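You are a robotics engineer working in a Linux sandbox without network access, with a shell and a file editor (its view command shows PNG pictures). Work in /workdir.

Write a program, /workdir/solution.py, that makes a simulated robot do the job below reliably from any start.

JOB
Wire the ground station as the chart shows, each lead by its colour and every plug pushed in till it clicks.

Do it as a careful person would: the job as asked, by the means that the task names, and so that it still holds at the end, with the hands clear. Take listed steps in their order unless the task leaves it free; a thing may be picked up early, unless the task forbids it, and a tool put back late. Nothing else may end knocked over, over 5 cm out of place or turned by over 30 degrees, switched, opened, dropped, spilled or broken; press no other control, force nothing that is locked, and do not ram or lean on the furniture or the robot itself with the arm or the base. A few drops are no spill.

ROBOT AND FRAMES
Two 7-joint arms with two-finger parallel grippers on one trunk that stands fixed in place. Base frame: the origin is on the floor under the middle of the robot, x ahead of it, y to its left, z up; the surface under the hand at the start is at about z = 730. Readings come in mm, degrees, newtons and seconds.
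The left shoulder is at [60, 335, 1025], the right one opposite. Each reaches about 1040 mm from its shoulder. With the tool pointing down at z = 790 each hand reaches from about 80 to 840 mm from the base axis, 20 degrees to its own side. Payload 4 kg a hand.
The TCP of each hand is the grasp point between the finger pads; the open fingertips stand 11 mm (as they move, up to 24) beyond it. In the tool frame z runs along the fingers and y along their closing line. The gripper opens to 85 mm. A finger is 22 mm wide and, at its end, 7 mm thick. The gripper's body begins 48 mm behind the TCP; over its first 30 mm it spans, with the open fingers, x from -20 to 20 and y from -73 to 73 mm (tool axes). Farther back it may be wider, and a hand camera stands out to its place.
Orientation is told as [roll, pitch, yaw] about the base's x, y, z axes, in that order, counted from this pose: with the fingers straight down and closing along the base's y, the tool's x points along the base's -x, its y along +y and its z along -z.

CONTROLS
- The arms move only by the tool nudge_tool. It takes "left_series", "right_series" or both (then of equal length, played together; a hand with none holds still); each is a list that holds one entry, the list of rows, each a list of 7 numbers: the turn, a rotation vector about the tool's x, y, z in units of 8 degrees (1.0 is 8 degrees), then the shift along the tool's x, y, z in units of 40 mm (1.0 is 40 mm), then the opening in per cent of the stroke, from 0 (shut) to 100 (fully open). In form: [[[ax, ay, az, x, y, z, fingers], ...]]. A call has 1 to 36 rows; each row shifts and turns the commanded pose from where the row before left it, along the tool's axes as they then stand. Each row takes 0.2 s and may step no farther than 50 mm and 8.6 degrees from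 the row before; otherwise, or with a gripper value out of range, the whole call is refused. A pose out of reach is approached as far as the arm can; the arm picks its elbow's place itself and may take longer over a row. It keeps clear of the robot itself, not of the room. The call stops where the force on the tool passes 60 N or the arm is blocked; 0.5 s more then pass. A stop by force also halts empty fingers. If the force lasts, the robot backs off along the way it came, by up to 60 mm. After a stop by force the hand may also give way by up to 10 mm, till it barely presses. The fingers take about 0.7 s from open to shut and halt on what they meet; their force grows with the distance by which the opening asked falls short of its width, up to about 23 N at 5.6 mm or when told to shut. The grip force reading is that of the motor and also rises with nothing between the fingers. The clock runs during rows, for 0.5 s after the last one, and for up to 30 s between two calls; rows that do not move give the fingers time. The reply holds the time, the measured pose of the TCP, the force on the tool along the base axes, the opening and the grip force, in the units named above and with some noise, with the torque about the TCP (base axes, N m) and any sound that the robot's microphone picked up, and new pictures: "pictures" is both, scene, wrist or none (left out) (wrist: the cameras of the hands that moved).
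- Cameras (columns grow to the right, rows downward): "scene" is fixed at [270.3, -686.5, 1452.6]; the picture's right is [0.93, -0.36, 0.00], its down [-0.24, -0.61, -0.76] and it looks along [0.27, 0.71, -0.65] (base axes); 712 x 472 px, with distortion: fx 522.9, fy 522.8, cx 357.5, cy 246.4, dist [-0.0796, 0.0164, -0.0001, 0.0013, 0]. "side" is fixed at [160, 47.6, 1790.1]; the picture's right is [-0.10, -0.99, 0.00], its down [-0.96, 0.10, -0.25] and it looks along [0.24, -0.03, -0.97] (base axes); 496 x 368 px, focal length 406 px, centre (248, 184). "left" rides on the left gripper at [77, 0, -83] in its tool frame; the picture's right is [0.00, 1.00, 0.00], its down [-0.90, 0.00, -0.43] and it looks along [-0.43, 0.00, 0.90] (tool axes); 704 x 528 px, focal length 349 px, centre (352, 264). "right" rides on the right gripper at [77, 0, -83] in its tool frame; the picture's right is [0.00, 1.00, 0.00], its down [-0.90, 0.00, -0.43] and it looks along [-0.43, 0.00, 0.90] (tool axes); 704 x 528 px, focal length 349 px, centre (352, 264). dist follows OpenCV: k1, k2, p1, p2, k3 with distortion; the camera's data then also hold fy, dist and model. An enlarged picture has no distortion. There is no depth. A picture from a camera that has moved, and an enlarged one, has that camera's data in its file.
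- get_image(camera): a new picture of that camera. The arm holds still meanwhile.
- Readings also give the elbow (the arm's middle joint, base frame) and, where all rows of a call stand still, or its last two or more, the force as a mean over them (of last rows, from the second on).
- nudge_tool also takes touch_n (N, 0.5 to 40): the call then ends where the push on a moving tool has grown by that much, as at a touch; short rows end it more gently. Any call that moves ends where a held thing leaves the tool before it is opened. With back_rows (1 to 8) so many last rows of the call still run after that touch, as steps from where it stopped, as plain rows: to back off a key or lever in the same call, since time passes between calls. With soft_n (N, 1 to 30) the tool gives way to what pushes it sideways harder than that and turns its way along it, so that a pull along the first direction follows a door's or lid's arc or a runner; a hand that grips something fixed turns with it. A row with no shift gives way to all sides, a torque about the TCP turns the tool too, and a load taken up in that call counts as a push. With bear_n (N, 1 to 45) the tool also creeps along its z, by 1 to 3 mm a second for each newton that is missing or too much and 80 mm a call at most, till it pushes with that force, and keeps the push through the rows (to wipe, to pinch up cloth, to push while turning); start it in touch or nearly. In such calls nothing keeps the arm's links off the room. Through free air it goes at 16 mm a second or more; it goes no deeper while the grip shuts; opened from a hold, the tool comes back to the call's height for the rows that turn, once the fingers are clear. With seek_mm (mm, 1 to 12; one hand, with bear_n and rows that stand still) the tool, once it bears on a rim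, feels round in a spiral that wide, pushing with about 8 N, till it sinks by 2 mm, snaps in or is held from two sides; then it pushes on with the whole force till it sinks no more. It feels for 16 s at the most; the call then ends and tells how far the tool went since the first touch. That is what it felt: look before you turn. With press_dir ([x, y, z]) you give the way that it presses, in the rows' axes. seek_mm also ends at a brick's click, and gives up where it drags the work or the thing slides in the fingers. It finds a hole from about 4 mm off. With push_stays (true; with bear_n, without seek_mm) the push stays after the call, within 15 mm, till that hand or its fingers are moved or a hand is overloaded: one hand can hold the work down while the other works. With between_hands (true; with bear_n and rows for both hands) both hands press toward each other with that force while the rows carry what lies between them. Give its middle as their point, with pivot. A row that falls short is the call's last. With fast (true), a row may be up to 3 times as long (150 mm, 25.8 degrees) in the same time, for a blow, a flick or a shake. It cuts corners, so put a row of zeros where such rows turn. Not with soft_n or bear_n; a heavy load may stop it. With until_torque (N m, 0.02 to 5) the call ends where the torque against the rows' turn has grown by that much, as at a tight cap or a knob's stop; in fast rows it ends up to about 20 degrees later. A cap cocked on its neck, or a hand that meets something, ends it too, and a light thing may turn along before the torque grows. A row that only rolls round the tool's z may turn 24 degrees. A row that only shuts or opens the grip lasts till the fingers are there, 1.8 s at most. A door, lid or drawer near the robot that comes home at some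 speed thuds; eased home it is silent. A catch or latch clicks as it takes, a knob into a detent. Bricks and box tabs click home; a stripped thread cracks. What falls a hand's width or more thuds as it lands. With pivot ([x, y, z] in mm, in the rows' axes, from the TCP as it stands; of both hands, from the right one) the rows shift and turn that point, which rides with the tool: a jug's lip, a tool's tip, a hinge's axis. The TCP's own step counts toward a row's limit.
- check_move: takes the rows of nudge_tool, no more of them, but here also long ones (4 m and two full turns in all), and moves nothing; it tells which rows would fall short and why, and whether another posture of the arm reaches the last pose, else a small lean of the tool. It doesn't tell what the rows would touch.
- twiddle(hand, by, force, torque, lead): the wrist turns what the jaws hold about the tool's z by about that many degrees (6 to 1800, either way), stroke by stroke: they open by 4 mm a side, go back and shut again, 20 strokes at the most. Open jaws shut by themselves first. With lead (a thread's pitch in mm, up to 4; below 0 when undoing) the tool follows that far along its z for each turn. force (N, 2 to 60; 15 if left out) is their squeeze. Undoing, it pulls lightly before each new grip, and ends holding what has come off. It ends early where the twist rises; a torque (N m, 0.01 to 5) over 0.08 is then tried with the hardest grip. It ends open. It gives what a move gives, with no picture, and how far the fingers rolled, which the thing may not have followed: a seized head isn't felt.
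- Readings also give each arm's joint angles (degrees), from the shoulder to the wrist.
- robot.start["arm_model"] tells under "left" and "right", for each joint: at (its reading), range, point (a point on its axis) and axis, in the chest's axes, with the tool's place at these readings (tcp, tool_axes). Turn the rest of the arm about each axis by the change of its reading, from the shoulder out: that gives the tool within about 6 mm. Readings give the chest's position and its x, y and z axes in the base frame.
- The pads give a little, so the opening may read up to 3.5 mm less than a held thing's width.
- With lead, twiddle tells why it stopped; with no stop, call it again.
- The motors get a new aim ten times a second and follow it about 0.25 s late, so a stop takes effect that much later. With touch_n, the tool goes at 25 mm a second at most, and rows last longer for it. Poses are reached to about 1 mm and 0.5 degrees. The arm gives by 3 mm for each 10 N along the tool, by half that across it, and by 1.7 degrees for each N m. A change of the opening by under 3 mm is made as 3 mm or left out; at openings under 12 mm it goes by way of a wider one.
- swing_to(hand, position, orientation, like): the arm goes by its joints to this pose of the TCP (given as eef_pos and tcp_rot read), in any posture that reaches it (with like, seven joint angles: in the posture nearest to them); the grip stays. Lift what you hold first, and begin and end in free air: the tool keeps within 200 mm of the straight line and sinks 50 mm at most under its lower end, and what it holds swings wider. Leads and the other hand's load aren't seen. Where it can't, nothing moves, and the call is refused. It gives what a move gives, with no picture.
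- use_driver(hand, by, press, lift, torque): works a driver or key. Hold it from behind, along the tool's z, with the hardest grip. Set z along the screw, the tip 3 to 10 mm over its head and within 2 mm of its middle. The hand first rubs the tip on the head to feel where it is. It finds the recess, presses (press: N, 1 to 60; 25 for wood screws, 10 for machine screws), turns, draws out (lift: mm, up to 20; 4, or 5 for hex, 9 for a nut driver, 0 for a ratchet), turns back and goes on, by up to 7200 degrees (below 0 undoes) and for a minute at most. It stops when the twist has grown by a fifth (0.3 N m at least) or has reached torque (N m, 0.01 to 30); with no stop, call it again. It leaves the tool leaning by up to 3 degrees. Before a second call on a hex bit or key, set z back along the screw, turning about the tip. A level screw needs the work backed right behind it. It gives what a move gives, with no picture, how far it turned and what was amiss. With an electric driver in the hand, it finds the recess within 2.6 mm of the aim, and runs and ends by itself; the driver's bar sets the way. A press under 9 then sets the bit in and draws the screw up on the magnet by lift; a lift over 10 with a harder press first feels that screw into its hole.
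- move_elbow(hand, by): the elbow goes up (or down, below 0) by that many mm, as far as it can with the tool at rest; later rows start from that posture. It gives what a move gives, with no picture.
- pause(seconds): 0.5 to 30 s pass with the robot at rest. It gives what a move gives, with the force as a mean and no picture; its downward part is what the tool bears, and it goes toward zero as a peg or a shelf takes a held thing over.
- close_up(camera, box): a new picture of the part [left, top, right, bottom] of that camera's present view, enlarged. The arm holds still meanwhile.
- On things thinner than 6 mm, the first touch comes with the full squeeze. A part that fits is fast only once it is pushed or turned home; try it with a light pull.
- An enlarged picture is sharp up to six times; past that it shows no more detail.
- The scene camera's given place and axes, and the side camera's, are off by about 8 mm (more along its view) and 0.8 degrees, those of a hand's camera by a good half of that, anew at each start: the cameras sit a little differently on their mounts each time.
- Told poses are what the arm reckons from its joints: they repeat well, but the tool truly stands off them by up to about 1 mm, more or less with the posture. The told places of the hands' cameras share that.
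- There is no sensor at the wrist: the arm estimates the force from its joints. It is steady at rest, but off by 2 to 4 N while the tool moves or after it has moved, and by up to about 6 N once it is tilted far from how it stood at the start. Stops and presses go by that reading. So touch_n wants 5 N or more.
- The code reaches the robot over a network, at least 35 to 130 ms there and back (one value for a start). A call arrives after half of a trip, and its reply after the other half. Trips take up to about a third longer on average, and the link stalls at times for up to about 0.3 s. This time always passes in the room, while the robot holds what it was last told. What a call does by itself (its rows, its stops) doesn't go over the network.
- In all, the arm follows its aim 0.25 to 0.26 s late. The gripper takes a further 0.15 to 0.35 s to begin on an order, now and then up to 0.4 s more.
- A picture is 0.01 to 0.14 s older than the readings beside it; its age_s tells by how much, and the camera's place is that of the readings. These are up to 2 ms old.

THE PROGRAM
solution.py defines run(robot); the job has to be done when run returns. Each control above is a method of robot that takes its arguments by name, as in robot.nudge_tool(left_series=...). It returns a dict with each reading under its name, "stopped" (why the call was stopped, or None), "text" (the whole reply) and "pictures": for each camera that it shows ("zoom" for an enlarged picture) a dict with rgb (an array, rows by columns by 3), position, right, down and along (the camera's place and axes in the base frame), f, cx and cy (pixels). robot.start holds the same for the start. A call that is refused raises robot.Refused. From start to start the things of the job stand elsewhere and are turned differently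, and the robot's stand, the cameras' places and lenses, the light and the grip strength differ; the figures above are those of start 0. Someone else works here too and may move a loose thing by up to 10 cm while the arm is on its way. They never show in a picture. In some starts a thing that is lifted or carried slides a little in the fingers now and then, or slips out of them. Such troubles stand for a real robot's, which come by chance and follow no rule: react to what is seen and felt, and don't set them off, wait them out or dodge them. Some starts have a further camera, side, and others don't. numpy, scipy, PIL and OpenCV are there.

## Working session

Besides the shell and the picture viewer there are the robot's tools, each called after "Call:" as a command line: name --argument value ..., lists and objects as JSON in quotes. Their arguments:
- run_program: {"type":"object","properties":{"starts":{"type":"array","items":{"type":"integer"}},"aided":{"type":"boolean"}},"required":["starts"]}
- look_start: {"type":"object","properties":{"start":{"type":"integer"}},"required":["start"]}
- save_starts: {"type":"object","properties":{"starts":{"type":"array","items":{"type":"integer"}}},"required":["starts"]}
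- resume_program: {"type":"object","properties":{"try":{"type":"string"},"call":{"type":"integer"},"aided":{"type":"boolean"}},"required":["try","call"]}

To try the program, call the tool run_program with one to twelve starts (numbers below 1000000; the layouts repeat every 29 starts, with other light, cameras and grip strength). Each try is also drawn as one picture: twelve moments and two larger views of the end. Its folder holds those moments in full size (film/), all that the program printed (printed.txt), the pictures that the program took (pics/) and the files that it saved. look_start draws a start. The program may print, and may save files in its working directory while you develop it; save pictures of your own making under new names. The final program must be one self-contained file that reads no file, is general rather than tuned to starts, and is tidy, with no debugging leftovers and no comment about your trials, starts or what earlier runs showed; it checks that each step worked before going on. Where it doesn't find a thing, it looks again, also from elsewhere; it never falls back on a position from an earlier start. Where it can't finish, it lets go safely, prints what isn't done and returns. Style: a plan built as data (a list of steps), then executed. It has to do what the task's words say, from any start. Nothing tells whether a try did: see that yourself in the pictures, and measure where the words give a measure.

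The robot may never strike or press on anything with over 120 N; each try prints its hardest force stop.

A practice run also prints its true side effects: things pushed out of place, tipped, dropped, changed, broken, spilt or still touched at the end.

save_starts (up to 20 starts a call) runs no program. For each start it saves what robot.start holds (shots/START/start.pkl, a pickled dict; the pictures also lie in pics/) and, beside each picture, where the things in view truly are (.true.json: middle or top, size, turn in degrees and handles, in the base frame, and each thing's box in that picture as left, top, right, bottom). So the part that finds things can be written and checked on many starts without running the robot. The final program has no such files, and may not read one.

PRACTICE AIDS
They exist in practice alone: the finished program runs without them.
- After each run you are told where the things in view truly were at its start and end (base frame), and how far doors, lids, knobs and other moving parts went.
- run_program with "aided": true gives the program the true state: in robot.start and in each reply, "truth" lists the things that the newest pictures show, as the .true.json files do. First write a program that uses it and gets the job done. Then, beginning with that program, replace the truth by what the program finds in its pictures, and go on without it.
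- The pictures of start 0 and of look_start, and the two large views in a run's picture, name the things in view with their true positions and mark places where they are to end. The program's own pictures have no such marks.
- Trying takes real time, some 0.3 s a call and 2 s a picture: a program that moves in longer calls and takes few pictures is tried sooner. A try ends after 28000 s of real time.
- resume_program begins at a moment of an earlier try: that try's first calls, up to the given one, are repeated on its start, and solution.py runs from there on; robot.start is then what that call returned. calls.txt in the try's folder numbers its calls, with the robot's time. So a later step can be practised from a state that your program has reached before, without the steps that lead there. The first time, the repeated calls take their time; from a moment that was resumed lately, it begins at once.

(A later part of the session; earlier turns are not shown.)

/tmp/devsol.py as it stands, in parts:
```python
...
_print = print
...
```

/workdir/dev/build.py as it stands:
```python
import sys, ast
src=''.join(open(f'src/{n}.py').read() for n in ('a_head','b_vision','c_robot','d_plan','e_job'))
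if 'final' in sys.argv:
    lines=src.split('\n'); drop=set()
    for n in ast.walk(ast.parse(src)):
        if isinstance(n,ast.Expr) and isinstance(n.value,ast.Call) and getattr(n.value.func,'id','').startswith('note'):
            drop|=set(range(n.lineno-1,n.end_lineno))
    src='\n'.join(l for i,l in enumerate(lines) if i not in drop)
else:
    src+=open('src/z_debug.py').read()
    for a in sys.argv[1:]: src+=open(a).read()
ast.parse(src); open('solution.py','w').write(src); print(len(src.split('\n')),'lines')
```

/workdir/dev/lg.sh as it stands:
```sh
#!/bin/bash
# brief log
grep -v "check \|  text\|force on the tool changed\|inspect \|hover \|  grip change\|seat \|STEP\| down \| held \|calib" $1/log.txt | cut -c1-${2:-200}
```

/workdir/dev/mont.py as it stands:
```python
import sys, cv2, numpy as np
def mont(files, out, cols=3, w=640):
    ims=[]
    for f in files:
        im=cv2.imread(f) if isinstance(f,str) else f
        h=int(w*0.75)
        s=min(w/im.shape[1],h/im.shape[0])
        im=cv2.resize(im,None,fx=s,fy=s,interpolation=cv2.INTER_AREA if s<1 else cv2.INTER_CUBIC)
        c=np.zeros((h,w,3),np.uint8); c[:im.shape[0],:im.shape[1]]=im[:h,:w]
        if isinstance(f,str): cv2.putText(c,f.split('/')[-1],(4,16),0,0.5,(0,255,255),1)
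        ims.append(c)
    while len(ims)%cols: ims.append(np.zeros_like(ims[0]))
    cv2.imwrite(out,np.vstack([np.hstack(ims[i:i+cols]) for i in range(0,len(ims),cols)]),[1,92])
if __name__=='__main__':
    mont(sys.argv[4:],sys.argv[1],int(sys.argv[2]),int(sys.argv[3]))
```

Call:
run_program --starts '[3042,3018,4005,4002,4003,4016,4008,4021,4028,4004,4026,4030]'

```text
start 3042: the program ran to its end; ended at 471 s after 273 calls; force stops 0; side effects: none; picture: runs/030_start3042/film.png
truly, at the start (base frame, mm): yellow lead middle [293.0, 264.0, 733.0]; yellow plug middle [372.0, 311.0, 736.0], turned -90.0 degrees; yellow plug middle [372.0, 216.0, 736.0], turned -90.0 degrees; red lead middle [299.0, 19.0, 733.0]; red plug middle [352.0, 92.0, 736.0], turned -67.0 degrees; red plug middle [388.0, 4.0, 736.0], turned -67.0 degrees; blue lead middle [246.0, -117.0, 733.0]; blue plug middle [330.0, -74.0, 736.0], turned -96.0 degrees; blue plug middle [319.0, -179.0, 736.0], turned -96.0 degrees; white lead middle [301.0, 87.0, 737.0]; white plug middle [370.0, 429.0, 736.0], turned -137.0 degrees; white plug middle [366.0, -223.0, 736.0], turned -111.0 degrees; wiring chart middle [748.0, 86.0, 863.0], turned -105.0 degrees
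truly, at the end (base frame, mm): yellow lead middle [385.0, 235.0, 762.0]; yellow plug middle [463.0, 290.0, 770.0], turned -90.0 degrees; yellow plug middle [463.0, 180.0, 770.0], turned -90.0 degrees; red lead middle [386.0, 63.0, 763.0]; red plug middle [461.0, 120.0, 770.0], turned -90.0 degrees; red plug middle [461.0, 5.0, 770.0], turned -90.0 degrees; blue lead middle [386.0, -122.0, 760.0]; blue plug middle [461.0, -55.0, 770.0], turned -90.0 degrees; blue plug middle [461.0, -190.0, 769.0], turned -90.0 degrees; white lead middle [310.0, 29.0, 745.0]; white plug middle [460.0, 350.0, 771.0], turned 90.0 degrees; white plug middle [461.0, -260.0, 770.0], turned -90.0 degrees
All leads are wired.

start 3018: the program ran to its end; ended at 433 s after 248 calls; force stops 0; side effects: none; picture: runs/030_start3018/film.png
truly, at the start (base frame, mm): yellow lead middle [389.0, 238.0, 733.0]; yellow plug middle [460.0, 297.0, 736.0], turned -81.0 degrees; yellow plug middle [474.0, 203.0, 736.0], turned -82.0 degrees; red lead middle [361.0, 149.0, 733.0]; red plug middle [451.0, 162.0, 736.0], turned -113.0 degrees; red plug middle [412.0, 75.0, 736.0], turned -114.0 degrees; blue lead middle [367.0, -73.0, 733.0]; blue plug middle [459.0, -51.0, 736.0], turned -111.0 degrees; blue plug middle [422.0, -150.0, 736.0], turned -111.0 degrees; white lead middle [299.0, 36.0, 732.0]; white plug middle [446.0, 343.0, 736.0], turned -93.0 degrees; white plug middle [413.0, -286.0, 736.0], turned -93.0 degrees; wiring chart middle [832.0, 142.0, 863.0], turned -91.0 degrees
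truly, at the end (base frame, mm): yellow lead middle [435.0, 235.0, 762.0]; yellow plug middle [513.0, 290.0, 770.0], turned -90.0 degrees; yellow plug middle [513.0, 180.0, 770.0], turned -90.0 degrees; red lead middle [436.0, 63.0, 763.0]; red plug middle [511.0, 120.0, 770.0], turned -90.0 degrees; red plug middle [511.0, 5.0, 770.0], turned -90.0 degrees; blue lead middle [436.0, -122.0, 760.0]; blue plug middle [511.0, -55.0, 770.0], turned -90.0 degrees; blue plug middle [511.0, -190.0, 770.0], turned -90.0 degrees; white lead middle [357.0, 40.0, 740.0]; white plug middle [510.0, 350.0, 771.0], turned -89.0 degrees; white plug middle [511.0, -260.0, 770.0], turned -90.0 degrees
All leads are wired.

start 4005: the program ran to its end; ended at 547 s after 324 calls; force stops 0; side effects: none; picture: runs/030_start4005/film.png
truly, at the start (base frame, mm): yellow lead middle [343.0, 146.0, 733.0]; yellow plug middle [435.0, 139.0, 736.0], turned -125.0 degrees; yellow plug middle [380.0, 61.0, 736.0], turned -125.0 degrees; red lead middle [320.0, -106.0, 733.0]; red plug middle [365.0, -28.0, 736.0], turned -62.0 degrees; red plug middle [410.0, -112.0, 736.0], turned -62.0 degrees; blue lead middle [241.0, -247.0, 734.0]; blue plug middle [309.0, -182.0, 737.0], turned -79.0 degrees; blue plug middle [327.0, -284.0, 736.0], turned -80.0 degrees; white lead middle [271.0, -56.0, 733.0]; white plug middle [414.0, 258.0, 736.0], turned -93.0 degrees; white plug middle [385.0, -372.0, 736.0], turned -92.0 degrees
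truly, at the end (base frame, mm): yellow lead middle [385.0, 135.0, 763.0]; yellow plug middle [463.0, 190.0, 770.0], turned -90.0 degrees; yellow plug middle [463.0, 80.0, 770.0], turned -90.0 degrees; red lead middle [386.0, -38.0, 763.0]; red plug middle [461.0, 20.0, 770.0], turned -90.0 degrees; red plug middle [461.0, -95.0, 770.0], turned -90.0 degrees; blue lead middle [387.0, -221.0, 755.0]; blue plug middle [461.0, -155.0, 770.0], turned -90.0 degrees; blue plug middle [461.0, -290.0, 770.0], turned -90.0 degrees; white lead middle [347.0, -63.0, 742.0]; white plug middle [460.0, 250.0, 770.0], turned -89.0 degrees; white plug middle [460.0, -360.0, 770.0], turned -90.0 degrees
All leads are wired.

start 4002: the program ran to its end; ended at 490 s after 294 calls; force stops 0; side effects: none; picture: runs/030_start4002/film.png
truly, at the start (base frame, mm): yellow lead middle [346.0, 42.0, 733.0]; yellow plug middle [437.0, 58.0, 736.0], turned -111.0 degrees; yellow plug middle [403.0, -30.0, 736.0], turned -111.0 degrees; red lead middle [343.0, -30.0, 734.0]; red plug middle [421.0, 17.0, 736.0], turned -90.0 degrees; red plug middle [419.0, -78.0, 736.0], turned -91.0 degrees; blue lead middle [336.0, -245.0, 733.0]; blue plug middle [392.0, -169.0, 736.0], turned -70.0 degrees; blue plug middle [428.0, -268.0, 736.0], turned -70.0 degrees; white lead middle [323.0, 89.0, 733.0]; white plug middle [457.0, 404.0, 736.0], turned -90.0 degrees; white plug middle [454.0, -226.0, 736.0], turned -92.0 degrees
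truly, at the end (base frame, mm): yellow lead middle [435.0, 135.0, 761.0]; yellow plug middle [513.0, 190.0, 770.0], turned -90.0 degrees; yellow plug middle [513.0, 80.0, 770.0], turned -90.0 degrees; red lead middle [436.0, -37.0, 763.0]; red plug middle [511.0, 20.0, 770.0], turned -90.0 degrees; red plug middle [511.0, -95.0, 770.0], turned -90.0 degrees; blue lead middle [436.0, -223.0, 761.0]; blue plug middle [511.0, -155.0, 770.0], turned -90.0 degrees; blue plug middle [511.0, -290.0, 770.0], turned -89.0 degrees; white lead middle [360.0, -44.0, 740.0]; white plug middle [510.0, 250.0, 771.0], turned -90.0 degrees; white plug middle [510.0, -360.0, 770.0], turned -90.0 degrees
All leads are wired.

start 4003: the program ran to its end; ended at 585 s after 334 calls; force stops 0; side effects: none; picture: runs/030_start4003/film.png
truly, at the start (base frame, mm): yellow lead middle [374.0, 80.0, 733.0]; yellow plug middle [426.0, 156.0, 736.0], turned -65.0 degrees; yellow plug middle [466.0, 70.0, 736.0], turned -65.0 degrees; red lead middle [374.0, -67.0, 733.0]; red plug middle [437.0, -2.0, 736.0], turned -75.0 degrees; red plug middle [461.0, -94.0, 736.0], turned -75.0 degrees; blue lead middle [282.0, -197.0, 733.0]; blue plug middle [334.0, -122.0, 736.0], turned -69.0 degrees; blue plug middle [372.0, -203.0, 736.0], turned -59.0 degrees; white lead middle [265.0, -72.0, 708.0]; white plug middle [377.0, 259.0, 736.0], turned -74.0 degrees; white plug middle [400.0, -369.0, 736.0], turned -85.0 degrees
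truly, at the end (base frame, mm): yellow lead middle [435.0, 135.0, 763.0]; yellow plug middle [513.0, 190.0, 770.0], turned -90.0 degrees; yellow plug middle [513.0, 80.0, 770.0], turned -90.0 degrees; red lead middle [436.0, -37.0, 762.0]; red plug middle [511.0, 20.0, 770.0], turned -90.0 degrees; red plug middle [511.0, -95.0, 770.0], turned -90.0 degrees; blue lead middle [437.0, -222.0, 754.0]; blue plug middle [511.0, -155.0, 770.0], turned -90.0 degrees; blue plug middle [511.0, -290.0, 769.0], turned -90.0 degrees; white lead middle [391.0, -43.0, 742.0]; white plug middle [510.0, 250.0, 770.0], turned -89.0 degrees; white plug middle [511.0, -360.0, 770.0], turned -90.0 degrees
All leads are wired.

start 4016: the program ran to its end; ended at 660 s after 352 calls; force stops 0; side effects: none; picture: runs/030_start4016/film.png
truly, at the start (base frame, mm): yellow lead middle [349.0, 156.0, 733.0]; yellow plug middle [442.0, 155.0, 736.0], turned -122.0 degrees; yellow plug middle [392.0, 74.0, 736.0], turned -122.0 degrees; red lead middle [341.0, -52.0, 733.0]; red plug middle [409.0, 8.0, 736.0], turned -80.0 degrees; red plug middle [425.0, -86.0, 736.0], turned -80.0 degrees; blue lead middle [303.0, -193.0, 733.0]; blue plug middle [387.0, -149.0, 736.0], turned -96.0 degrees; blue plug middle [376.0, -253.0, 736.0], turned -96.0 degrees; white lead middle [249.0, -28.0, 649.0]; white plug middle [339.0, 279.0, 740.0], turned -62.0 degrees; white plug middle [358.0, -323.0, 740.0], turned -111.0 degrees; wiring chart middle [793.0, -85.0, 863.0], turned -103.0 degrees
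truly, at the end (base frame, mm): yellow lead middle [435.0, 135.0, 762.0]; yellow plug middle [513.0, 190.0, 770.0], turned -90.0 degrees; yellow plug middle [513.0, 80.0, 770.0], turned -90.0 degrees; red lead middle [436.0, -37.0, 762.0]; red plug middle [511.0, 20.0, 770.0], turned -90.0 degrees; red plug middle [511.0, -95.0, 770.0], turned -90.0 degrees; blue lead middle [436.0, -223.0, 763.0]; blue plug middle [511.0, -155.0, 770.0], turned -90.0 degrees; blue plug middle [511.0, -290.0, 770.0], turned -89.0 degrees; white lead middle [358.0, -58.0, 739.0]; white plug middle [510.0, 250.0, 770.0], turned -90.0 degrees; white plug middle [510.0, -360.0, 769.0], turned -90.0 degrees
All leads are wired.

start 4008: the program ran to its end; ended at 453 s after 268 calls; force stops 0; side effects: none; picture: runs/030_start4008/film.png
truly, at the start (base frame, mm): yellow lead middle [446.0, 361.0, 733.0]; yellow plug middle [538.0, 366.0, 736.0], turned -118.0 degrees; yellow plug middle [494.0, 282.0, 736.0], turned -118.0 degrees; red lead middle [494.0, 79.0, 733.0]; red plug middle [528.0, 163.0, 736.0], turned -54.0 degrees; red plug middle [585.0, 86.0, 736.0], turned -54.0 degrees; blue lead middle [445.0, -107.0, 733.0]; blue plug middle [487.0, -23.0, 736.0], turned -59.0 degrees; blue plug middle [540.0, -114.0, 736.0], turned -61.0 degrees; white lead middle [356.0, 141.0, 656.0]; white plug middle [457.0, 440.0, 741.0], turned -67.0 degrees; white plug middle [463.0, -167.0, 740.0], turned -118.0 degrees
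truly, at the end (base frame, mm): yellow lead middle [535.0, 285.0, 762.0]; yellow plug middle [613.0, 340.0, 770.0], turned -90.0 degrees; yellow plug middle [613.0, 230.0, 770.0], turned -90.0 degrees; red lead middle [536.0, 112.0, 761.0]; red plug middle [611.0, 170.0, 770.0], turned -90.0 degrees; red plug middle [611.0, 55.0, 770.0], turned -90.0 degrees; blue lead middle [536.0, -72.0, 762.0]; blue plug middle [611.0, -5.0, 770.0], turned -90.0 degrees; blue plug middle [611.0, -140.0, 770.0], turned -90.0 degrees; white lead middle [455.0, 97.0, 740.0]; white plug middle [610.0, 400.0, 770.0], turned -90.0 degrees; white plug middle [610.0, -210.0, 770.0], turned -90.0 degrees
wire_next_plug: the white plug is rolled in the fingers
All leads are wired.

start 4021: the program ran to its end; ended at 699 s after 414 calls; force stops 0; side effects: none; picture: runs/030_start4021/film.png
truly, at the start (base frame, mm): yellow lead middle [408.0, 79.0, 733.0]; yellow plug middle [470.0, 147.0, 736.0], turned -73.0 degrees; yellow plug middle [498.0, 56.0, 737.0], turned -73.0 degrees; red lead middle [497.0, 75.0, 733.0]; red plug middle [578.0, 115.0, 736.0], turned -95.0 degrees; red plug middle [570.0, 20.0, 736.0], turned -95.0 degrees; blue lead middle [405.0, -170.0, 733.0]; blue plug middle [499.0, -162.0, 736.0], turned -118.0 degrees; blue plug middle [449.0, -254.0, 736.0], turned -118.0 degrees; white lead middle [512.0, 67.0, 734.0]; white plug middle [646.0, 382.0, 736.0], turned -96.0 degrees; white plug middle [576.0, -244.0, 736.0], turned -96.0 degrees
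truly, at the end (base frame, mm): yellow lead middle [535.0, 136.0, 762.0]; yellow plug middle [613.0, 190.0, 770.0], turned -90.0 degrees; yellow plug middle [613.0, 80.0, 770.0], turned -90.0 degrees; red lead middle [535.0, -37.0, 763.0]; red plug middle [611.0, 20.0, 770.0], turned -90.0 degrees; red plug middle [611.0, -95.0, 770.0], turned -90.0 degrees; blue lead middle [536.0, -223.0, 759.0]; blue plug middle [611.0, -155.0, 770.0], turned -90.0 degrees; blue plug middle [611.0, -290.0, 770.0], turned -90.0 degrees; white lead middle [528.0, -46.0, 750.0]; white plug middle [610.0, 250.0, 770.0], turned -90.0 degrees; white plug middle [611.0, -360.0, 770.0], turned -90.0 degrees
All leads are wired.

start 4028: the program ran to its end; ended at 483 s after 288 calls; force stops 0; side effects: none; picture: runs/030_start4028/film.png
truly, at the start (base frame, mm): yellow lead middle [293.0, 264.0, 733.0]; yellow plug middle [372.0, 311.0, 736.0], turned -90.0 degrees; yellow plug middle [372.0, 216.0, 736.0], turned -90.0 degrees; red lead middle [299.0, 19.0, 733.0]; red plug middle [352.0, 92.0, 736.0], turned -67.0 degrees; red plug middle [388.0, 4.0, 736.0], turned -67.0 degrees; blue lead middle [246.0, -117.0, 733.0]; blue plug middle [330.0, -74.0, 736.0], turned -96.0 degrees; blue plug middle [319.0, -179.0, 736.0], turned -96.0 degrees; white lead middle [301.0, 87.0, 737.0]; white plug middle [370.0, 429.0, 736.0], turned -137.0 degrees; white plug middle [366.0, -223.0, 736.0], turned -111.0 degrees; wiring chart middle [748.0, 86.0, 863.0], turned -105.0 degrees
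truly, at the end (base frame, mm): yellow lead middle [385.0, 235.0, 761.0]; yellow plug middle [463.0, 290.0, 770.0], turned -90.0 degrees; yellow plug middle [463.0, 180.0, 770.0], turned -90.0 degrees; red lead middle [386.0, 62.0, 762.0]; red plug middle [461.0, 120.0, 770.0], turned -90.0 degrees; red plug middle [461.0, 5.0, 770.0], turned -90.0 degrees; blue lead middle [386.0, -122.0, 759.0]; blue plug middle [461.0, -55.0, 770.0], turned -90.0 degrees; blue plug middle [461.0, -190.0, 769.0], turned -90.0 degrees; white lead middle [310.0, 30.0, 745.0]; white plug middle [460.0, 350.0, 770.0], turned 90.0 degrees; white plug middle [461.0, -260.0, 770.0], turned -90.0 degrees
All leads are wired.

start 4004: the program ran to its end; ended at 428 s after 267 calls; force stops 0; side effects: none; picture: runs/030_start4004/film.png
truly, at the start (base frame, mm): yellow lead middle [389.0, 238.0, 733.0]; yellow plug middle [460.0, 297.0, 736.0], turned -81.0 degrees; yellow plug middle [474.0, 203.0, 736.0], turned -82.0 degrees; red lead middle [361.0, 149.0, 733.0]; red plug middle [451.0, 161.0, 736.0], turned -113.0 degrees; red plug middle [412.0, 75.0, 736.0], turned -114.0 degrees; blue lead middle [367.0, -73.0, 733.0]; blue plug middle [459.0, -51.0, 736.0], turned -111.0 degrees; blue plug middle [422.0, -150.0, 736.0], turned -111.0 degrees; white lead middle [299.0, 35.0, 732.0]; white plug middle [446.0, 343.0, 736.0], turned -93.0 degrees; white plug middle [413.0, -286.0, 736.0], turned -93.0 degrees; wiring chart middle [832.0, 141.0, 863.0], turned -91.0 degrees
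truly, at the end (base frame, mm): yellow lead middle [435.0, 235.0, 763.0]; yellow plug middle [513.0, 290.0, 770.0], turned -90.0 degrees; yellow plug middle [513.0, 180.0, 770.0], turned -90.0 degrees; red lead middle [436.0, 62.0, 763.0]; red plug middle [511.0, 120.0, 770.0], turned -90.0 degrees; red plug middle [511.0, 5.0, 770.0], turned -90.0 degrees; blue lead middle [436.0, -123.0, 762.0]; blue plug middle [511.0, -55.0, 770.0], turned -90.0 degrees; blue plug middle [511.0, -190.0, 770.0], turned -90.0 degrees; white lead middle [356.0, 40.0, 740.0]; white plug middle [510.0, 350.0, 771.0], turned -89.0 degrees; white plug middle [510.0, -260.0, 770.0], turned -90.0 degrees
All leads are wired.

start 4026: the program ran to its end; ended at 657 s after 396 calls; force stops 1, the hardest at 158 N; side effects: none; picture: runs/030_start4026/film.png
truly, at the start (base frame, mm): yellow lead middle [476.0, 54.0, 733.0]; yellow plug middle [540.0, 121.0, 736.0], turned -74.0 degrees; yellow plug middle [565.0, 30.0, 736.0], turned -74.0 degrees; red lead middle [457.0, 29.0, 734.0]; red plug middle [538.0, 70.0, 736.0], turned -94.0 degrees; red plug middle [528.0, -24.0, 736.0], turned -93.0 degrees; blue lead middle [418.0, -133.0, 733.0]; blue plug middle [507.0, -101.0, 736.0], turned -104.0 degrees; blue plug middle [481.0, -203.0, 736.0], turned -104.0 degrees; white lead middle [364.0, -58.0, 696.0]; white plug middle [514.0, 255.0, 736.0], turned -72.0 degrees; white plug middle [484.0, -370.0, 736.0], turned -100.0 degrees
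truly, at the end (base frame, mm): yellow lead middle [535.0, 84.0, 760.0]; yellow plug middle [613.0, 140.0, 770.0], turned -90.0 degrees; yellow plug middle [613.0, 30.0, 770.0], turned -90.0 degrees; red lead middle [536.0, -88.0, 762.0]; red plug middle [611.0, -30.0, 770.0], turned -90.0 degrees; red plug middle [611.0, -145.0, 770.0], turned -90.0 degrees; blue lead middle [536.0, -272.0, 761.0]; blue plug middle [611.0, -205.0, 770.0], turned -90.0 degrees; blue plug middle [611.0, -340.0, 770.0], turned -90.0 degrees; white lead middle [471.0, -103.0, 739.0]; white plug middle [610.0, 200.0, 770.0], turned -90.0 degrees; white plug middle [610.0, -410.0, 770.0], turned -91.0 degrees
wire_next_plug: the left hand did not get where it was sent
wire_next_plug: the left hand did not get where it was sent
wire_next_plug: the left hand did not get where it was sent
check_socket: the white plug is not in recorder SCREEN
All leads are wired.

start 4030: the program ran to its end; ended at 447 s after 266 calls; force stops 0; side effects: none; picture: runs/030_start4030/film.png
truly, at the start (base frame, mm): yellow lead middle [320.0, 132.0, 733.0]; yellow plug middle [392.0, 183.0, 736.0], turned -88.0 degrees; yellow plug middle [407.0, 91.0, 736.0], turned -88.0 degrees; red lead middle [279.0, -40.0, 736.0]; red plug middle [329.0, 33.0, 737.0], turned -69.0 degrees; red plug middle [371.0, -53.0, 736.0], turned -68.0 degrees; blue lead middle [325.0, -181.0, 733.0]; blue plug middle [418.0, -166.0, 736.0], turned -115.0 degrees; blue plug middle [374.0, -262.0, 736.0], turned -115.0 degrees; white lead middle [291.0, -5.0, 732.0]; white plug middle [424.0, 309.0, 736.0], turned -86.0 degrees; white plug middle [424.0, -321.0, 736.0], turned -90.0 degrees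; wiring chart middle [746.0, 64.0, 863.0], turned -92.0 degrees
truly, at the end (base frame, mm): yellow lead middle [385.0, 135.0, 762.0]; yellow plug middle [463.0, 190.0, 770.0], turned -90.0 degrees; yellow plug middle [463.0, 80.0, 770.0], turned -90.0 degrees; red lead middle [386.0, -38.0, 762.0]; red plug middle [461.0, 20.0, 770.0], turned -90.0 degrees; red plug middle [461.0, -95.0, 770.0], turned -90.0 degrees; blue lead middle [386.0, -223.0, 761.0]; blue plug middle [461.0, -155.0, 770.0], turned -90.0 degrees; blue plug middle [461.0, -290.0, 770.0], turned -90.0 degrees; white lead middle [322.0, -39.0, 740.0]; white plug middle [460.0, 250.0, 771.0], turned -90.0 degrees; white plug middle [460.0, -360.0, 770.0], turned -90.0 degrees
All leads are wired.
```

```bash
cd /workdir; dev/lg.sh runs/030_start4026 230 | grep -v "  joints" | grep -n "" | grep -B14 -A12 "PRINT" | cut -d: -f2- | head -130
```

```text
[243   437] places [(0.0, 18.0, 0.0, 26.0, 0.0, 0.0), (1.8, 15.0, 0.0, 26.0, 0.0, 0.0)]
[244   437] move left lean -25.00 yaw -51.33 cost -0.66 open 26 None
[254   459] touch [13.5 -0.  -0.1] [1.  0.4 0.9]
[255   460] press 20 [ 4.5  0.2 -1.3] [-15.9   3.2   6.4]
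[256   462]   reply  snap
[256   462] press 24 [ 0.5  0.3 -1.5] [-22.5   5.1   6.5]
[257   464] WIRED receiver AV OUT True
[261   471] gap receiver AV OUT -1.25 
[267   476] ends [('y', ' AV IN', -8, {})] -> recorder AV IN
[269   479] places [(25.8, 21.0, 0.0, 26.0, 4.0, 29.2), (27.6, 24.0, 0.0, 26.0, 4.0, 29.2)]
[270   479] move left lean -25.00 yaw 33.52 cost -1.25 open 26 None
[271   479] move left lean -25.00 yaw 35.00 cost -1.25 open 26 None
[272   479] move left lean -25.00 yaw 33.52 cost -1.25 open 26 None
[273   479] move left lean 0.00 yaw 49.36 cost 27.60 open 26 ([-62.  -60.    6.5] 33.52)
[282   497] PRINT wire_next_plug: the left hand did not get where it was sent
[288   504] ends [('y', ' AV IN', -8, {})] -> recorder AV IN
[290   507] places [(24.0, 18.0, 0.0, 26.0, 4.0, 26.8), (25.8, 21.0, 0.0, 26.0, 4.0, 26.8)]
[291   507] move left lean -25.00 yaw 33.80 cost -1.25 open 26 None
[292   507] move left lean -25.00 yaw 33.80 cost -1.25 open 26 None
[293   507] move left lean -25.00 yaw 35.00 cost -1.25 open 26 None
[294   507] move left lean 0.00 yaw 48.17 cost 25.56 open 26 ([-62.  -60.    6.5] 33.80)
[303   524] PRINT wire_next_plug: the left hand did not get where it was sent
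[309   531] ends [('y', ' AV IN', -8, {})] -> recorder AV IN
[311   534] places [(24.0, 18.0, 0.0, 26.0, 4.0, 13.9), (25.8, 15.0, 0.0, 26.0, 4.0, 13.9)]
[312   534] move left lean -25.00 yaw 34.32 cost -1.25 open 26 None
[313   534] move left lean -25.00 yaw 34.32 cost -1.25 open 26 None
[314   534] move left lean -25.00 yaw 35.00 cost -1.25 open 26 None
[315   534] move left lean 0.00 yaw 47.85 cost 25.42 open 26 ([-62.  -60.    6.5] 34.32)
[323   549]   reply stopped in row 1 (left hand): the force on the tool passed its limit at 158 N (the readings are from after the 
[324   551] PRINT wire_next_plug: the left hand did not get where it was sent
[330   558] ends [('y', ' AV IN', -8, {})] -> recorder AV IN
[332   562] places [(0.0, 18.0, 0.0, 26.0, 0.0, 0.0), (1.8, 15.0, 0.0, 26.0, 0.0, 0.0)]
[333   562] move left lean -25.00 yaw -8.09 cost -1.25 open 26 None
[344   583] touch [13.9 -0.1 -0.4] [-0.1 -3.   1.1]
[345   585] press 20 [ 5.1 -0.1 -1.4] [-16.6   1.8   2.7]
[346   586]   reply  snap
[346   586] press 24 [ 0.9 -0.  -1.6] [-24.1   3.6   2.4]
[347   588] WIRED recorder AV IN True
[351   595] gap recorder AV IN -1.00 
[353   596] gap recorder SCREEN None 
[355   598] gap recorder SCREEN None 
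[355   598] PRINT check_socket: the white plug is not in recorder SCREEN
[361   605] ends [('w', 'SCREEN', -3, {})] -> recorder SCREEN
[363   609] places [(0.0, 18.0, 0.0, 34.0, 0.0, 0.0), (1.8, 15.0, 0.0, 34.0, 0.0, 0.0)]
[364   609] move left lean -25.00 yaw 24.58 cost -1.25 open 34 None
[375   630] touch [ 7.2  0.2 -0.5] [-3.   1.3 -0.3]
[376   632]   reply  snap
[376   632] press 20 [-0.4  0.2 -0.9] [-13.8   3.2   1.3]
[377   633] WIRED recorder SCREEN True
[381   641] gap recorder SCREEN -1.00 
[383   642] gap recorder AV IN -1.25 
[385   644] gap receiver AV OUT -1.25 
[387   648] gap receiver 12 V -0.75 
[389   650] gap battery OUT A -0.75 
[391   652] gap battery OUT B -0.75 
[393   653] gap monitor 12 V -1.25 
[395   655] gap monitor VIDEO -0.50 
[396   657] PRINT All leads are wired.
[396   657] cpu 77.40
```

View /workdir/runs/030_start4026/film.png

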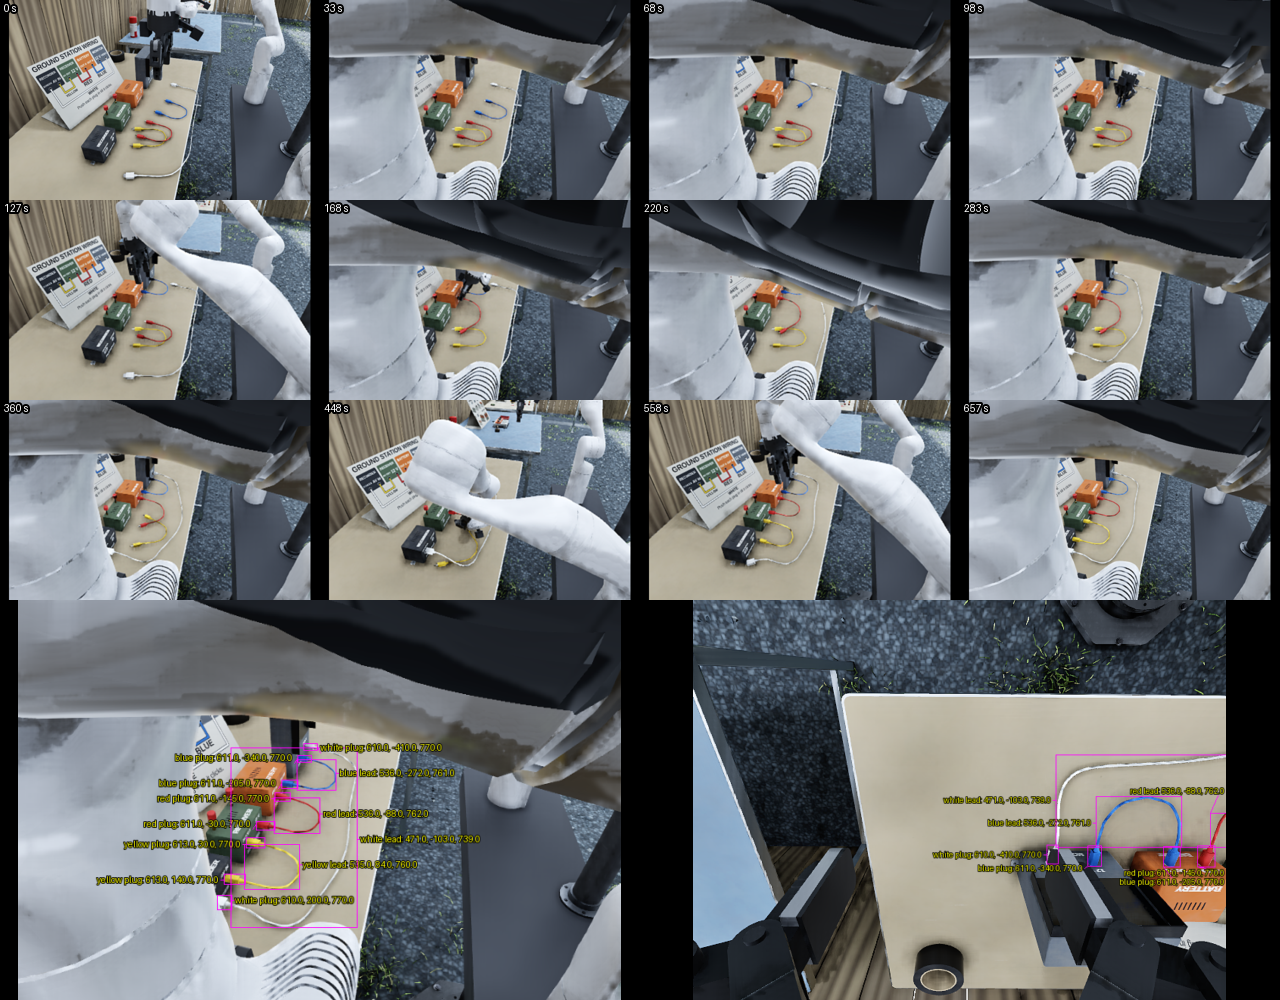

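```bash
cd /workdir && awk '/^\[26[7-9]|^\[2[789][0-9]|^\[3[012][0-9]/' runs/030_start4026/log.txt | grep -v "check \|joints" | cut -c1-420; sed -n 272,326p runs/030_start4026/calls.txt | tr '\n' ';'; ls runs/030_start4026 | grep "_2[6-9][0-9]_\|_3[0-3][0-9]_"
```

```text
[267   476] ends [('y', ' AV IN', -8, {})] -> recorder AV IN
[269   479] inspect yellow [-67.2  -7.2   6.7] [-0.1  0.2 49.4] score 0.93 share 0.81 
[269   479] places [(25.8, 21.0, 0.0, 26.0, 4.0, 29.2), (27.6, 24.0, 0.0, 26.0, 4.0, 29.2)]
[270   479] move left lean -25.00 yaw 33.52 cost -1.25 open 26 None
[271   479] move left lean -25.00 yaw 35.00 cost -1.25 open 26 None
[272   479] move left lean -25.00 yaw 33.52 cost -1.25 open 26 None
[273   479] move left lean 0.00 yaw 49.36 cost 27.60 open 26 ([-62.  -60.    6.5] 33.52)
[276   487] hover yellow [-67.5  -7.1   7.1] [-0.5  1.4 49.4] score 0.00 share 1.00 
[278   491] down [-0.3 -0.1  1. ] 12.80 33.10
[279   492]   reply stopped in row 1 (left hand): the force on the tool changed by as much as was asked; the commanded pose now li 
[280   493]   reply stopped in row 2 (left hand): the force on the tool changed by as much as was asked; the commanded pose now li 
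[282   497] PRINT wire_next_plug: the left hand did not get where it was sent
[282   497] STEP wire_next_plug
[288   504] ends [('y', ' AV IN', -8, {})] -> recorder AV IN
[290   507] inspect yellow [-67.  -12.1   6.9] [-0.4  0.1 48.2] score 0.97 share 0.81 
[290   507] places [(24.0, 18.0, 0.0, 26.0, 4.0, 26.8), (25.8, 21.0, 0.0, 26.0, 4.0, 26.8)]
[291   507] move left lean -25.00 yaw 33.80 cost -1.25 open 26 None
[292   507] move left lean -25.00 yaw 33.80 cost -1.25 open 26 None
[293   507] move left lean -25.00 yaw 35.00 cost -1.25 open 26 None
[294   507] move left lean 0.00 yaw 48.17 cost 25.56 open 26 ([-62.  -60.    6.5] 33.80)
[297   514] hover yellow [-67.8 -12.3   7.6] [-1.7  1.2 48.2] score 0.00 share 1.00 
[299   518] down [0.3 1.3 0.4] 13.10 32.60
[300   519]   reply stopped in row 1 (left hand): the force on the tool changed by as much as was asked; the commanded pose now li 
[301   521]   reply stopped in row 2 (left hand): the force on the tool changed by as much as was asked; the commanded pose now li 
[303   524] PRINT wire_next_plug: the left hand did not get where it was sent
[303   524] STEP wire_next_plug
[309   531] ends [('y', ' AV IN', -8, {})] -> recorder AV IN
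[311   534] inspect yellow [-66.9 -14.9   7. ] [ 0.   0.2 47.9] score 0.98 share 0.89 
[311   534] places [(24.0, 18.0, 0.0, 26.0, 4.0, 13.9), (25.8, 15.0, 0.0, 26.0, 4.0, 13.9)]
[312   534] move left lean -25.00 yaw 34.32 cost -1.25 open 26 None
[313   534] move left lean -25.00 yaw 34.32 cost -1.25 open 26 None
[314   534] move left lean -25.00 yaw 35.00 cost -1.25 open 26 None
[315   534] move left lean 0.00 yaw 47.85 cost 25.42 open 26 ([-62.  -60.    6.5] 34.32)
[318   541] hover yellow [-67.6 -14.9   7.4] [-0.8  3.2 47.6] score 0.00 share 0.99 
[320   546] down [ 0.1  0.1 -0.2] 13.10 32.80
[321   547]   reply stopped in row 2 (left hand): the held thing left the tool; the commanded pose is now the measured one 
[322   548]   reply stopped in row 2 (left hand): the force on the tool changed by as much as was asked; the commanded pose now li pop
[323   549]   reply stopped in row 1 (left hand): the force on the tool passed its limit at 158 N (the readings are from after the 
[323   549]   text ['stops so far: 1, the hardest at 158 N']
[324   551]   text ['stops so far: 1, the hardest at 158 N']
[324   551] PRINT wire_next_plug: the left hand did not get where it was sent
[324   551] STEP wire_next_plug
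[325   555]   text ['stops so far: 1, the hardest at 158 N']
[328   558]   text ['stops so far: 1, the hardest at 158 N']
272 482.6 s check_move;273 482.7 s check_move;274 484.7 s nudge_tool;275 486.6 s nudge_tool;276 486.7 s close_up;277 489.2 s nudge_tool;278 490.8 s nudge_tool;279 491.9 s nudge_tool;280 493.2 s nudge_tool;281 494.8 s nudge_tool;282 497.2 s nudge_tool;283 501.1 s nudge_tool;284 501.2 s get_image;285 501.3 s get_image;286 503.6 s nudge_tool;287 503.6 s get_image;288 503.8 s get_image;289 506.7 s nudge_tool;290 506.8 s close_up;291 508.5 s check_move;292 509.2 s check_move;293 509.9 s check_move;294 510.0 s check_move;295 512.0 s nudge_tool;296 514.0 s nudge_tool;297 514.1 s close_up;298 516.6 s nudge_tool;299 518.4 s nudge_tool;300 519.4 s nudge_tool;301 520.6 s nudge_tool;302 522.1 s nudge_tool;303 524.5 s nudge_tool;304 528.4 s nudge_tool;305 528.5 s get_image;306 528.6 s get_image;307 531.0 s nudge_tool;308 531.1 s get_image;309 531.2 s get_image;310 534.2 s nudge_tool;311 534.3 s close_up;312 536.0 s check_move;313 536.6 s check_move;314 537.3 s check_move;315 537.4 s check_move;316 539.4 s nudge_tool;317 541.4 s nudge_tool;318 541.5 s close_up;319 544.0 s nudge_tool;320 545.6 s nudge_tool;321 547.1 s nudge_tool;322 548.5 s nudge_tool;323 549.4 s nudge_tool;324 551.4 s nudge_tool;325 555.1 s nudge_tool;326 555.2 s get_image;d037_267_ground.jpg
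d038_269_inspect_yellow.jpg
d039_276_hover_yellow.jpg
d040_288_ground.jpg
d041_290_inspect_yellow.jpg
d042_297_hover_yellow.jpg
d043_309_ground.jpg
d044_311_inspect_yellow.jpg
d045_318_hover_yellow.jpg
d046_330_ground.jpg
d047_332_inspect_yellow.jpg
d048_336_hover_yellow.jpg
```

```bash
cd /workdir/runs/030_start4026 && python3 ../../dev/mont.py /tmp/g.jpg 3 500 d038* d039* d041* d042* d044* d045* d047* d048* pics/328_*.png && grep "^\[32[1-3].*reply\|^\[279.*reply" log.txt | cut -c1-300; ls pics | grep "^32\|^33" | tr '\n' ' '
```

```text
[279   492]   reply stopped in row 1 (left hand): the force on the tool changed by as much as was asked; the commanded pose now li 
[321   547]   reply stopped in row 2 (left hand): the held thing left the tool; the commanded pose is now the measured one 
[322   548]   reply stopped in row 2 (left hand): the force on the tool changed by as much as was asked; the commanded pose now li pop
[323   549]   reply stopped in row 1 (left hand): the force on the tool passed its limit at 158 N (the readings are from after the 
322_left.json 322_left.png 323_right.json 323_right.png 325_left.json 325_left.png 326_right.json 326_right.png 328_zoom.json 328_zoom.png 335_zoom.json 335_zoom.png 
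```

View /tmp/g.jpg

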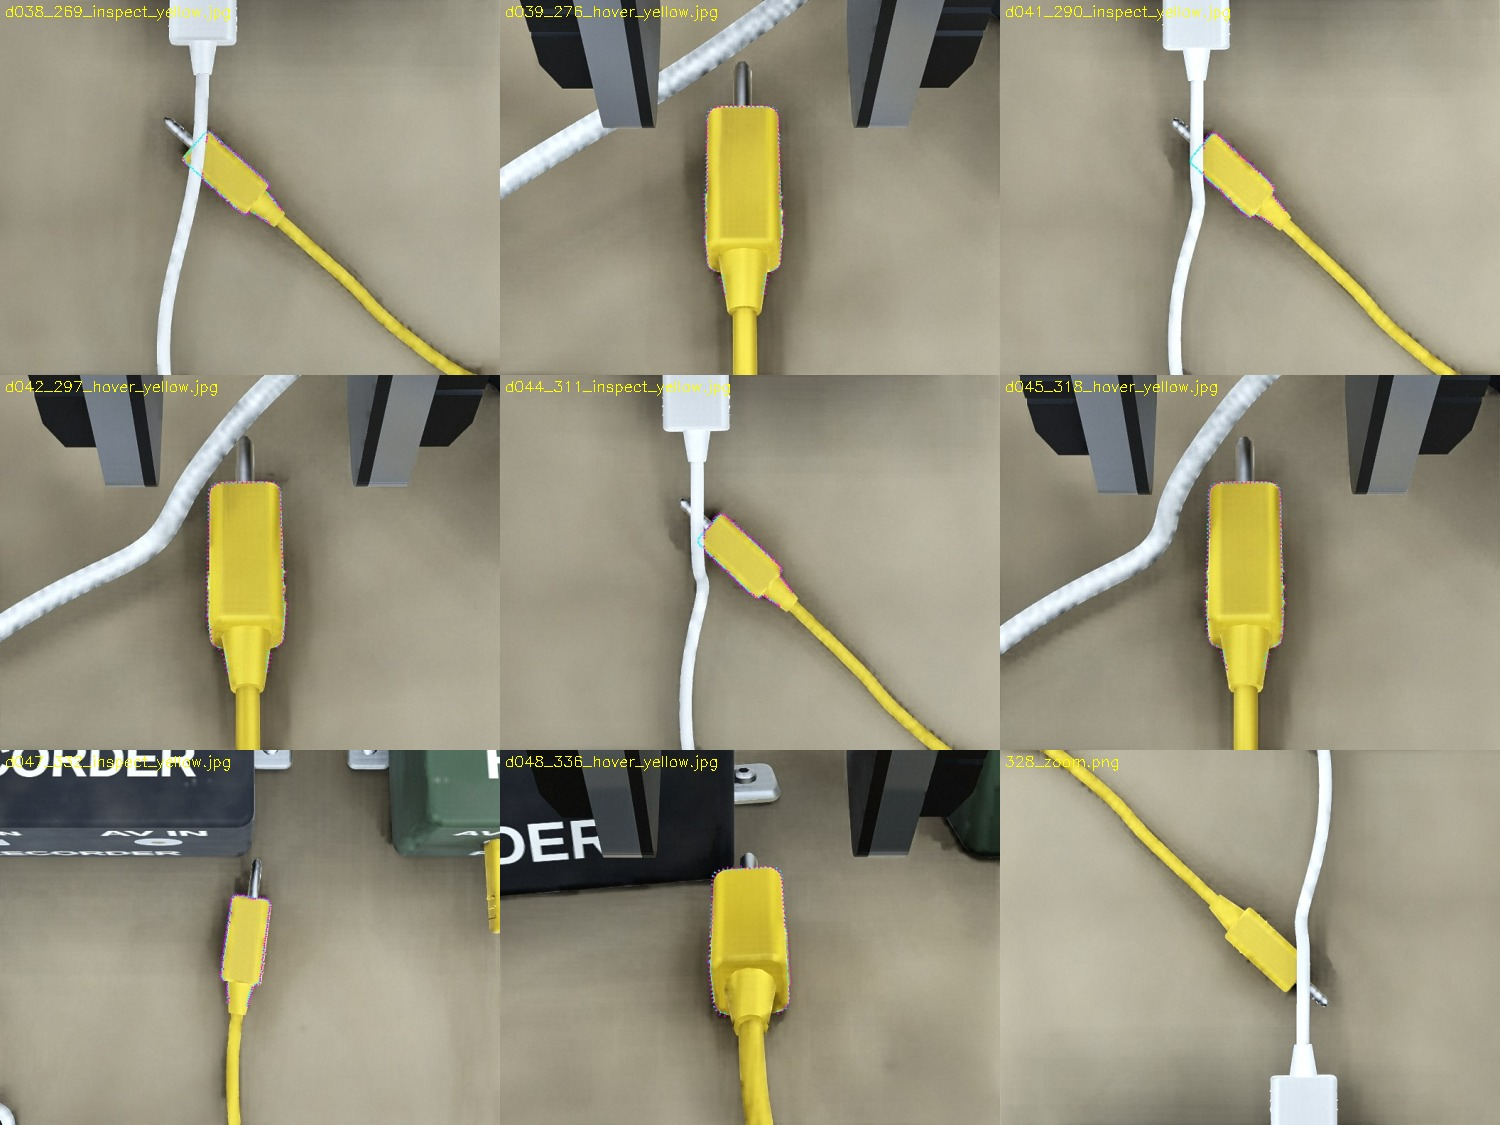

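```bash
cd /workdir && cat > dev/x_probe.py <<'E'

def run(robot):
    r = robot.start
    _print(r.get('text', '')[:1500])
    for cam in ('left', 'scene'):
        p = robot.get_image(camera=cam)['pictures'][cam]
        cv2.imwrite(f'probe_{cam}.jpg', np.asarray(p['rgb'])[..., ::-1])
    _print(robot.pause(seconds=0.5)['text'][:600])
E
python3 dev/build.py dev/x_probe.py; sed -n 312,326p runs/030_start4026/calls.txt; grep -h "places" runs/0[23]*/log.txt | grep -c "places \[([0-9.]*, [0-9.]*, [-0-9.]*, [0-9.]*, 4.0"; grep -h "places" runs/0[23]*/log.txt | wc -l; grep "places \[([0-9.]*, [0-9.]*, [-0-9.]*, [0-9.]*, 4.0" runs/0[23]*/log.txt | cut -c1-130
```

```text
1690 lines
312 536.0 s check_move
313 536.6 s check_move
314 537.3 s check_move
315 537.4 s check_move
316 539.4 s nudge_tool
317 541.4 s nudge_tool
318 541.5 s close_up
319 544.0 s nudge_tool
320 545.6 s nudge_tool
321 547.1 s nudge_tool
322 548.5 s nudge_tool
323 549.4 s nudge_tool
324 551.4 s nudge_tool
325 555.1 s nudge_tool
326 555.2 s get_image
19
398
runs/020_start29/log.txt:[207   354] places [(69.0, 18.0, 0.0, 26.0, 4.0, 37.8), (70.8, 15.0, 0.0, 26.0, 4.0, 37.8)]
runs/020_start29/log.txt:[227   391] places [(228.1, 24.0, 2.5, 25.0, 4.0, 0.0), (229.6, 24.0, 0.0, 21.0, 4.0, 0.0)]
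runs/020_start30/log.txt:[250   454] places [(24.0, 18.0, 0.0, 26.0, 4.0, 0.0), (25.8, 15.0, 0.0, 26.0, 4.0, 0.0)]
runs/020_start41/log.txt:[225   389] places [(24.0, 18.0, 0.0, 26.0, 4.0, 0.0), (25.8, 15.0, 0.0, 26.0, 4.0, 0.0)]
runs/020_start48/log.txt:[206   348] places [(24.0, 18.0, 0.0, 26.0, 4.0, 0.0), (25.8, 15.0, 0.0, 26.0, 4.0, 0.0)]
runs/020_start48/log.txt:[314   534] places [(27.6, 24.0, 0.0, 26.0, 4.0, 29.2), (31.1, 24.0, -2.5, 25.0, 4.0, 29.2)]
runs/020_start53/log.txt:[156   274] places [(204.1, 24.0, 2.5, 25.0, 4.0, 0.0), (205.6, 24.0, 0.0, 21.0, 4.0, 0.0)]
runs/021_start77/log.txt:[174   300] places [(24.0, 18.0, 0.0, 26.0, 4.0, 0.0), (25.8, 15.0, 0.0, 26.0, 4.0, 0.0)]
runs/023_start1035/log.txt:[156   271] places [(24.0, 18.0, 0.0, 26.0, 4.0, 0.0), (25.8, 15.0, 0.0, 26.0, 4.0, 0.0)]
runs/027_start3040/log.txt:[158   266] places [(189.1, 24.0, 2.5, 25.0, 4.0, 0.0), (190.6, 24.0, 0.0, 21.0, 4.0, 0.0)]
runs/027_start3040/log.txt:[178   306] places [(25.8, 18.0, 0.0, 26.0, 4.0, 0.0), (27.5, 18.0, 2.5, 25.0, 4.0, 0.0)]
runs/027_start3042/log.txt:[603   709] places [(24.0, 18.0, 0.0, 26.0, 4.0, 0.0), (25.8, 15.0, 0.0, 26.0, 4.0, 0.0)]
runs/030_start4003/log.txt:[260   471] places [(24.0, 18.0, 0.0, 26.0, 4.0, 0.0), (25.8, 15.0, 0.0, 26.0, 4.0, 0.0)]
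runs/030_start4021/log.txt:[189   319] places [(24.0, 18.0, 0.0, 26.0, 4.0, 0.0), (25.8, 15.0, 0.0, 26.0, 4.0, 0.0)]
runs/030_start4026/log.txt:[158   278] places [(188.1, 24.0, 2.5, 25.0, 4.0, 0.0), (189.6, 24.0, 0.0, 21.0, 4.0, 0.0)]
runs/030_start4026/log.txt:[178   319] places [(29.7, 18.0, 2.5, 25.0, 4.0, 0.0), (31.2, 18.0, 0.0, 21.0, 4.0, 0.0)]
runs/030_start4026/log.txt:[269   479] places [(25.8, 21.0, 0.0, 26.0, 4.0, 29.2), (27.6, 24.0, 0.0, 26.0, 4.0, 29.2)]
runs/030_start4026/log.txt:[290   507] places [(24.0, 18.0, 0.0, 26.0, 4.0, 26.8), (25.8, 21.0, 0.0, 26.0, 4.0, 26.8)]
runs/030_start4026/log.txt:[311   534] places [(24.0, 18.0, 0.0, 26.0, 4.0, 13.9), (25.8, 15.0, 0.0, 26.0, 4.0, 13.9)]
```

Call:
resume_program --try "030_start4026" --call 321

```text
start 4026: the program ran to its end; ended at 548 s after 3 calls; force stops 0; side effects: station yellow lead a is still touched; station white lead is still touched; picture: runs/031_start4026/film.png
truly, at the start (base frame, mm): yellow lead middle [476.0, 54.0, 733.0]; yellow plug middle [540.0, 121.0, 736.0], turned -74.0 degrees; yellow plug middle [565.0, 30.0, 736.0], turned -74.0 degrees; red lead middle [457.0, 29.0, 734.0]; red plug middle [538.0, 70.0, 736.0], turned -94.0 degrees; red plug middle [528.0, -24.0, 736.0], turned -93.0 degrees; blue lead middle [418.0, -133.0, 733.0]; blue plug middle [507.0, -101.0, 736.0], turned -104.0 degrees; blue plug middle [481.0, -203.0, 736.0], turned -104.0 degrees; white lead middle [364.0, -58.0, 696.0]; white plug middle [514.0, 255.0, 736.0], turned -72.0 degrees; white plug middle [484.0, -370.0, 736.0], turned -100.0 degrees
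truly, at the end (base frame, mm): yellow lead middle [517.0, 74.0, 747.0]; yellow plug middle [553.0, 177.0, 741.0], turned -43.0 degrees; yellow plug middle [613.0, 30.0, 770.0], turned -90.0 degrees; red lead middle [536.0, -88.0, 762.0]; red plug middle [611.0, -30.0, 770.0], turned -90.0 degrees; red plug middle [611.0, -145.0, 770.0], turned -90.0 degrees; blue lead middle [536.0, -272.0, 761.0]; blue plug middle [611.0, -205.0, 770.0], turned -90.0 degrees; blue plug middle [611.0, -340.0, 770.0], turned -90.0 degrees; white lead middle [470.0, -101.0, 737.0]; white plug middle [609.0, 198.0, 768.0], turned -84.0 degrees; white plug middle [610.0, -410.0, 770.0], turned -91.0 degrees; wiring chart middle [890.0, -114.0, 863.0], turned -103.0 degrees
clock: 547.1
left_eef_pos: [549.8, 174.5, 763.5]
left_tcp_rot: [-0.2, -0.5, 47.9]
left_contact_force: [4.4, 2.3, 0.6]
left_ft_torque: [-0.13, 0.35, -0.24]
left_gripper_width: 13.1
left_grasp_force: 33.3
left_joint angles: [-8.7, 57.9, -47.7, 91.3, 51.1, 54.4, 75.0]
left_elbow: [409.1, 391.0, 1252.0]
right_eef_pos: [400.1, -579.6, 1060.5]
right_tcp_rot: [0.1, -0.1, 0.1]
right_contact_force: [-0.4, 0.1, 0.0]
right_ft_torque: [-0.29, 0.32, 0.03]
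right_gripper_width: 85.1
right_grasp_force: 0.0
right_joint angles: [-81.8, 43.2, -91.4, 83.8, 43.4, 95.4, 175.1]
right_elbow: [88.9, -612.1, 1336.0]
left joints allow a turn about the tool's z of: [110.0, -340.0]
chest position: [-0.1, -0.1, 1024.6]
chest axes: [[1.0, 0.0, 0.0], [0.0, 1.0, 0.0], [0.0, 0.0, 1.0]]
stopped in row 2 (left hand): the held thing left the tool; the commanded pose is now the measured one
clock: 548.4
left_eef_pos: [549.6, 174.4, 763.4]
left_tcp_rot: [-0.1, -0.5, 47.9]
left_contact_force: [4.4, 2.3, 0.5]
left_mean force: [4.5, 1.88, 0.73]
left_ft_torque: [-0.13, 0.37, -0.21]
left_gripper_width: 13.1
left_grasp_force: 32.8
left_joint angles: [-8.7, 58.0, -47.7, 91.3, 51.1, 54.4, 75.1]
left_elbow: [409.1, 391.0, 1252.0]
right_eef_pos: [400.1, -579.6, 1060.6]
right_tcp_rot: [0.1, -0.1, 0.1]
right_contact_force: [-0.2, 0.0, -0.1]
right_mean force: [-0.37, 0.0, -0.12]
right_ft_torque: [-0.26, 0.35, 0.03]
right_gripper_width: 85.1
right_grasp_force: 0.1
right_joint angles: [-81.8, 43
```

```bash
cd /workdir && python3 dev/mont.py /tmp/g.jpg 2 704 runs/031_start4026/probe_left.jpg runs/031_start4026/probe_scene.jpg
```

```text
(no output)
```

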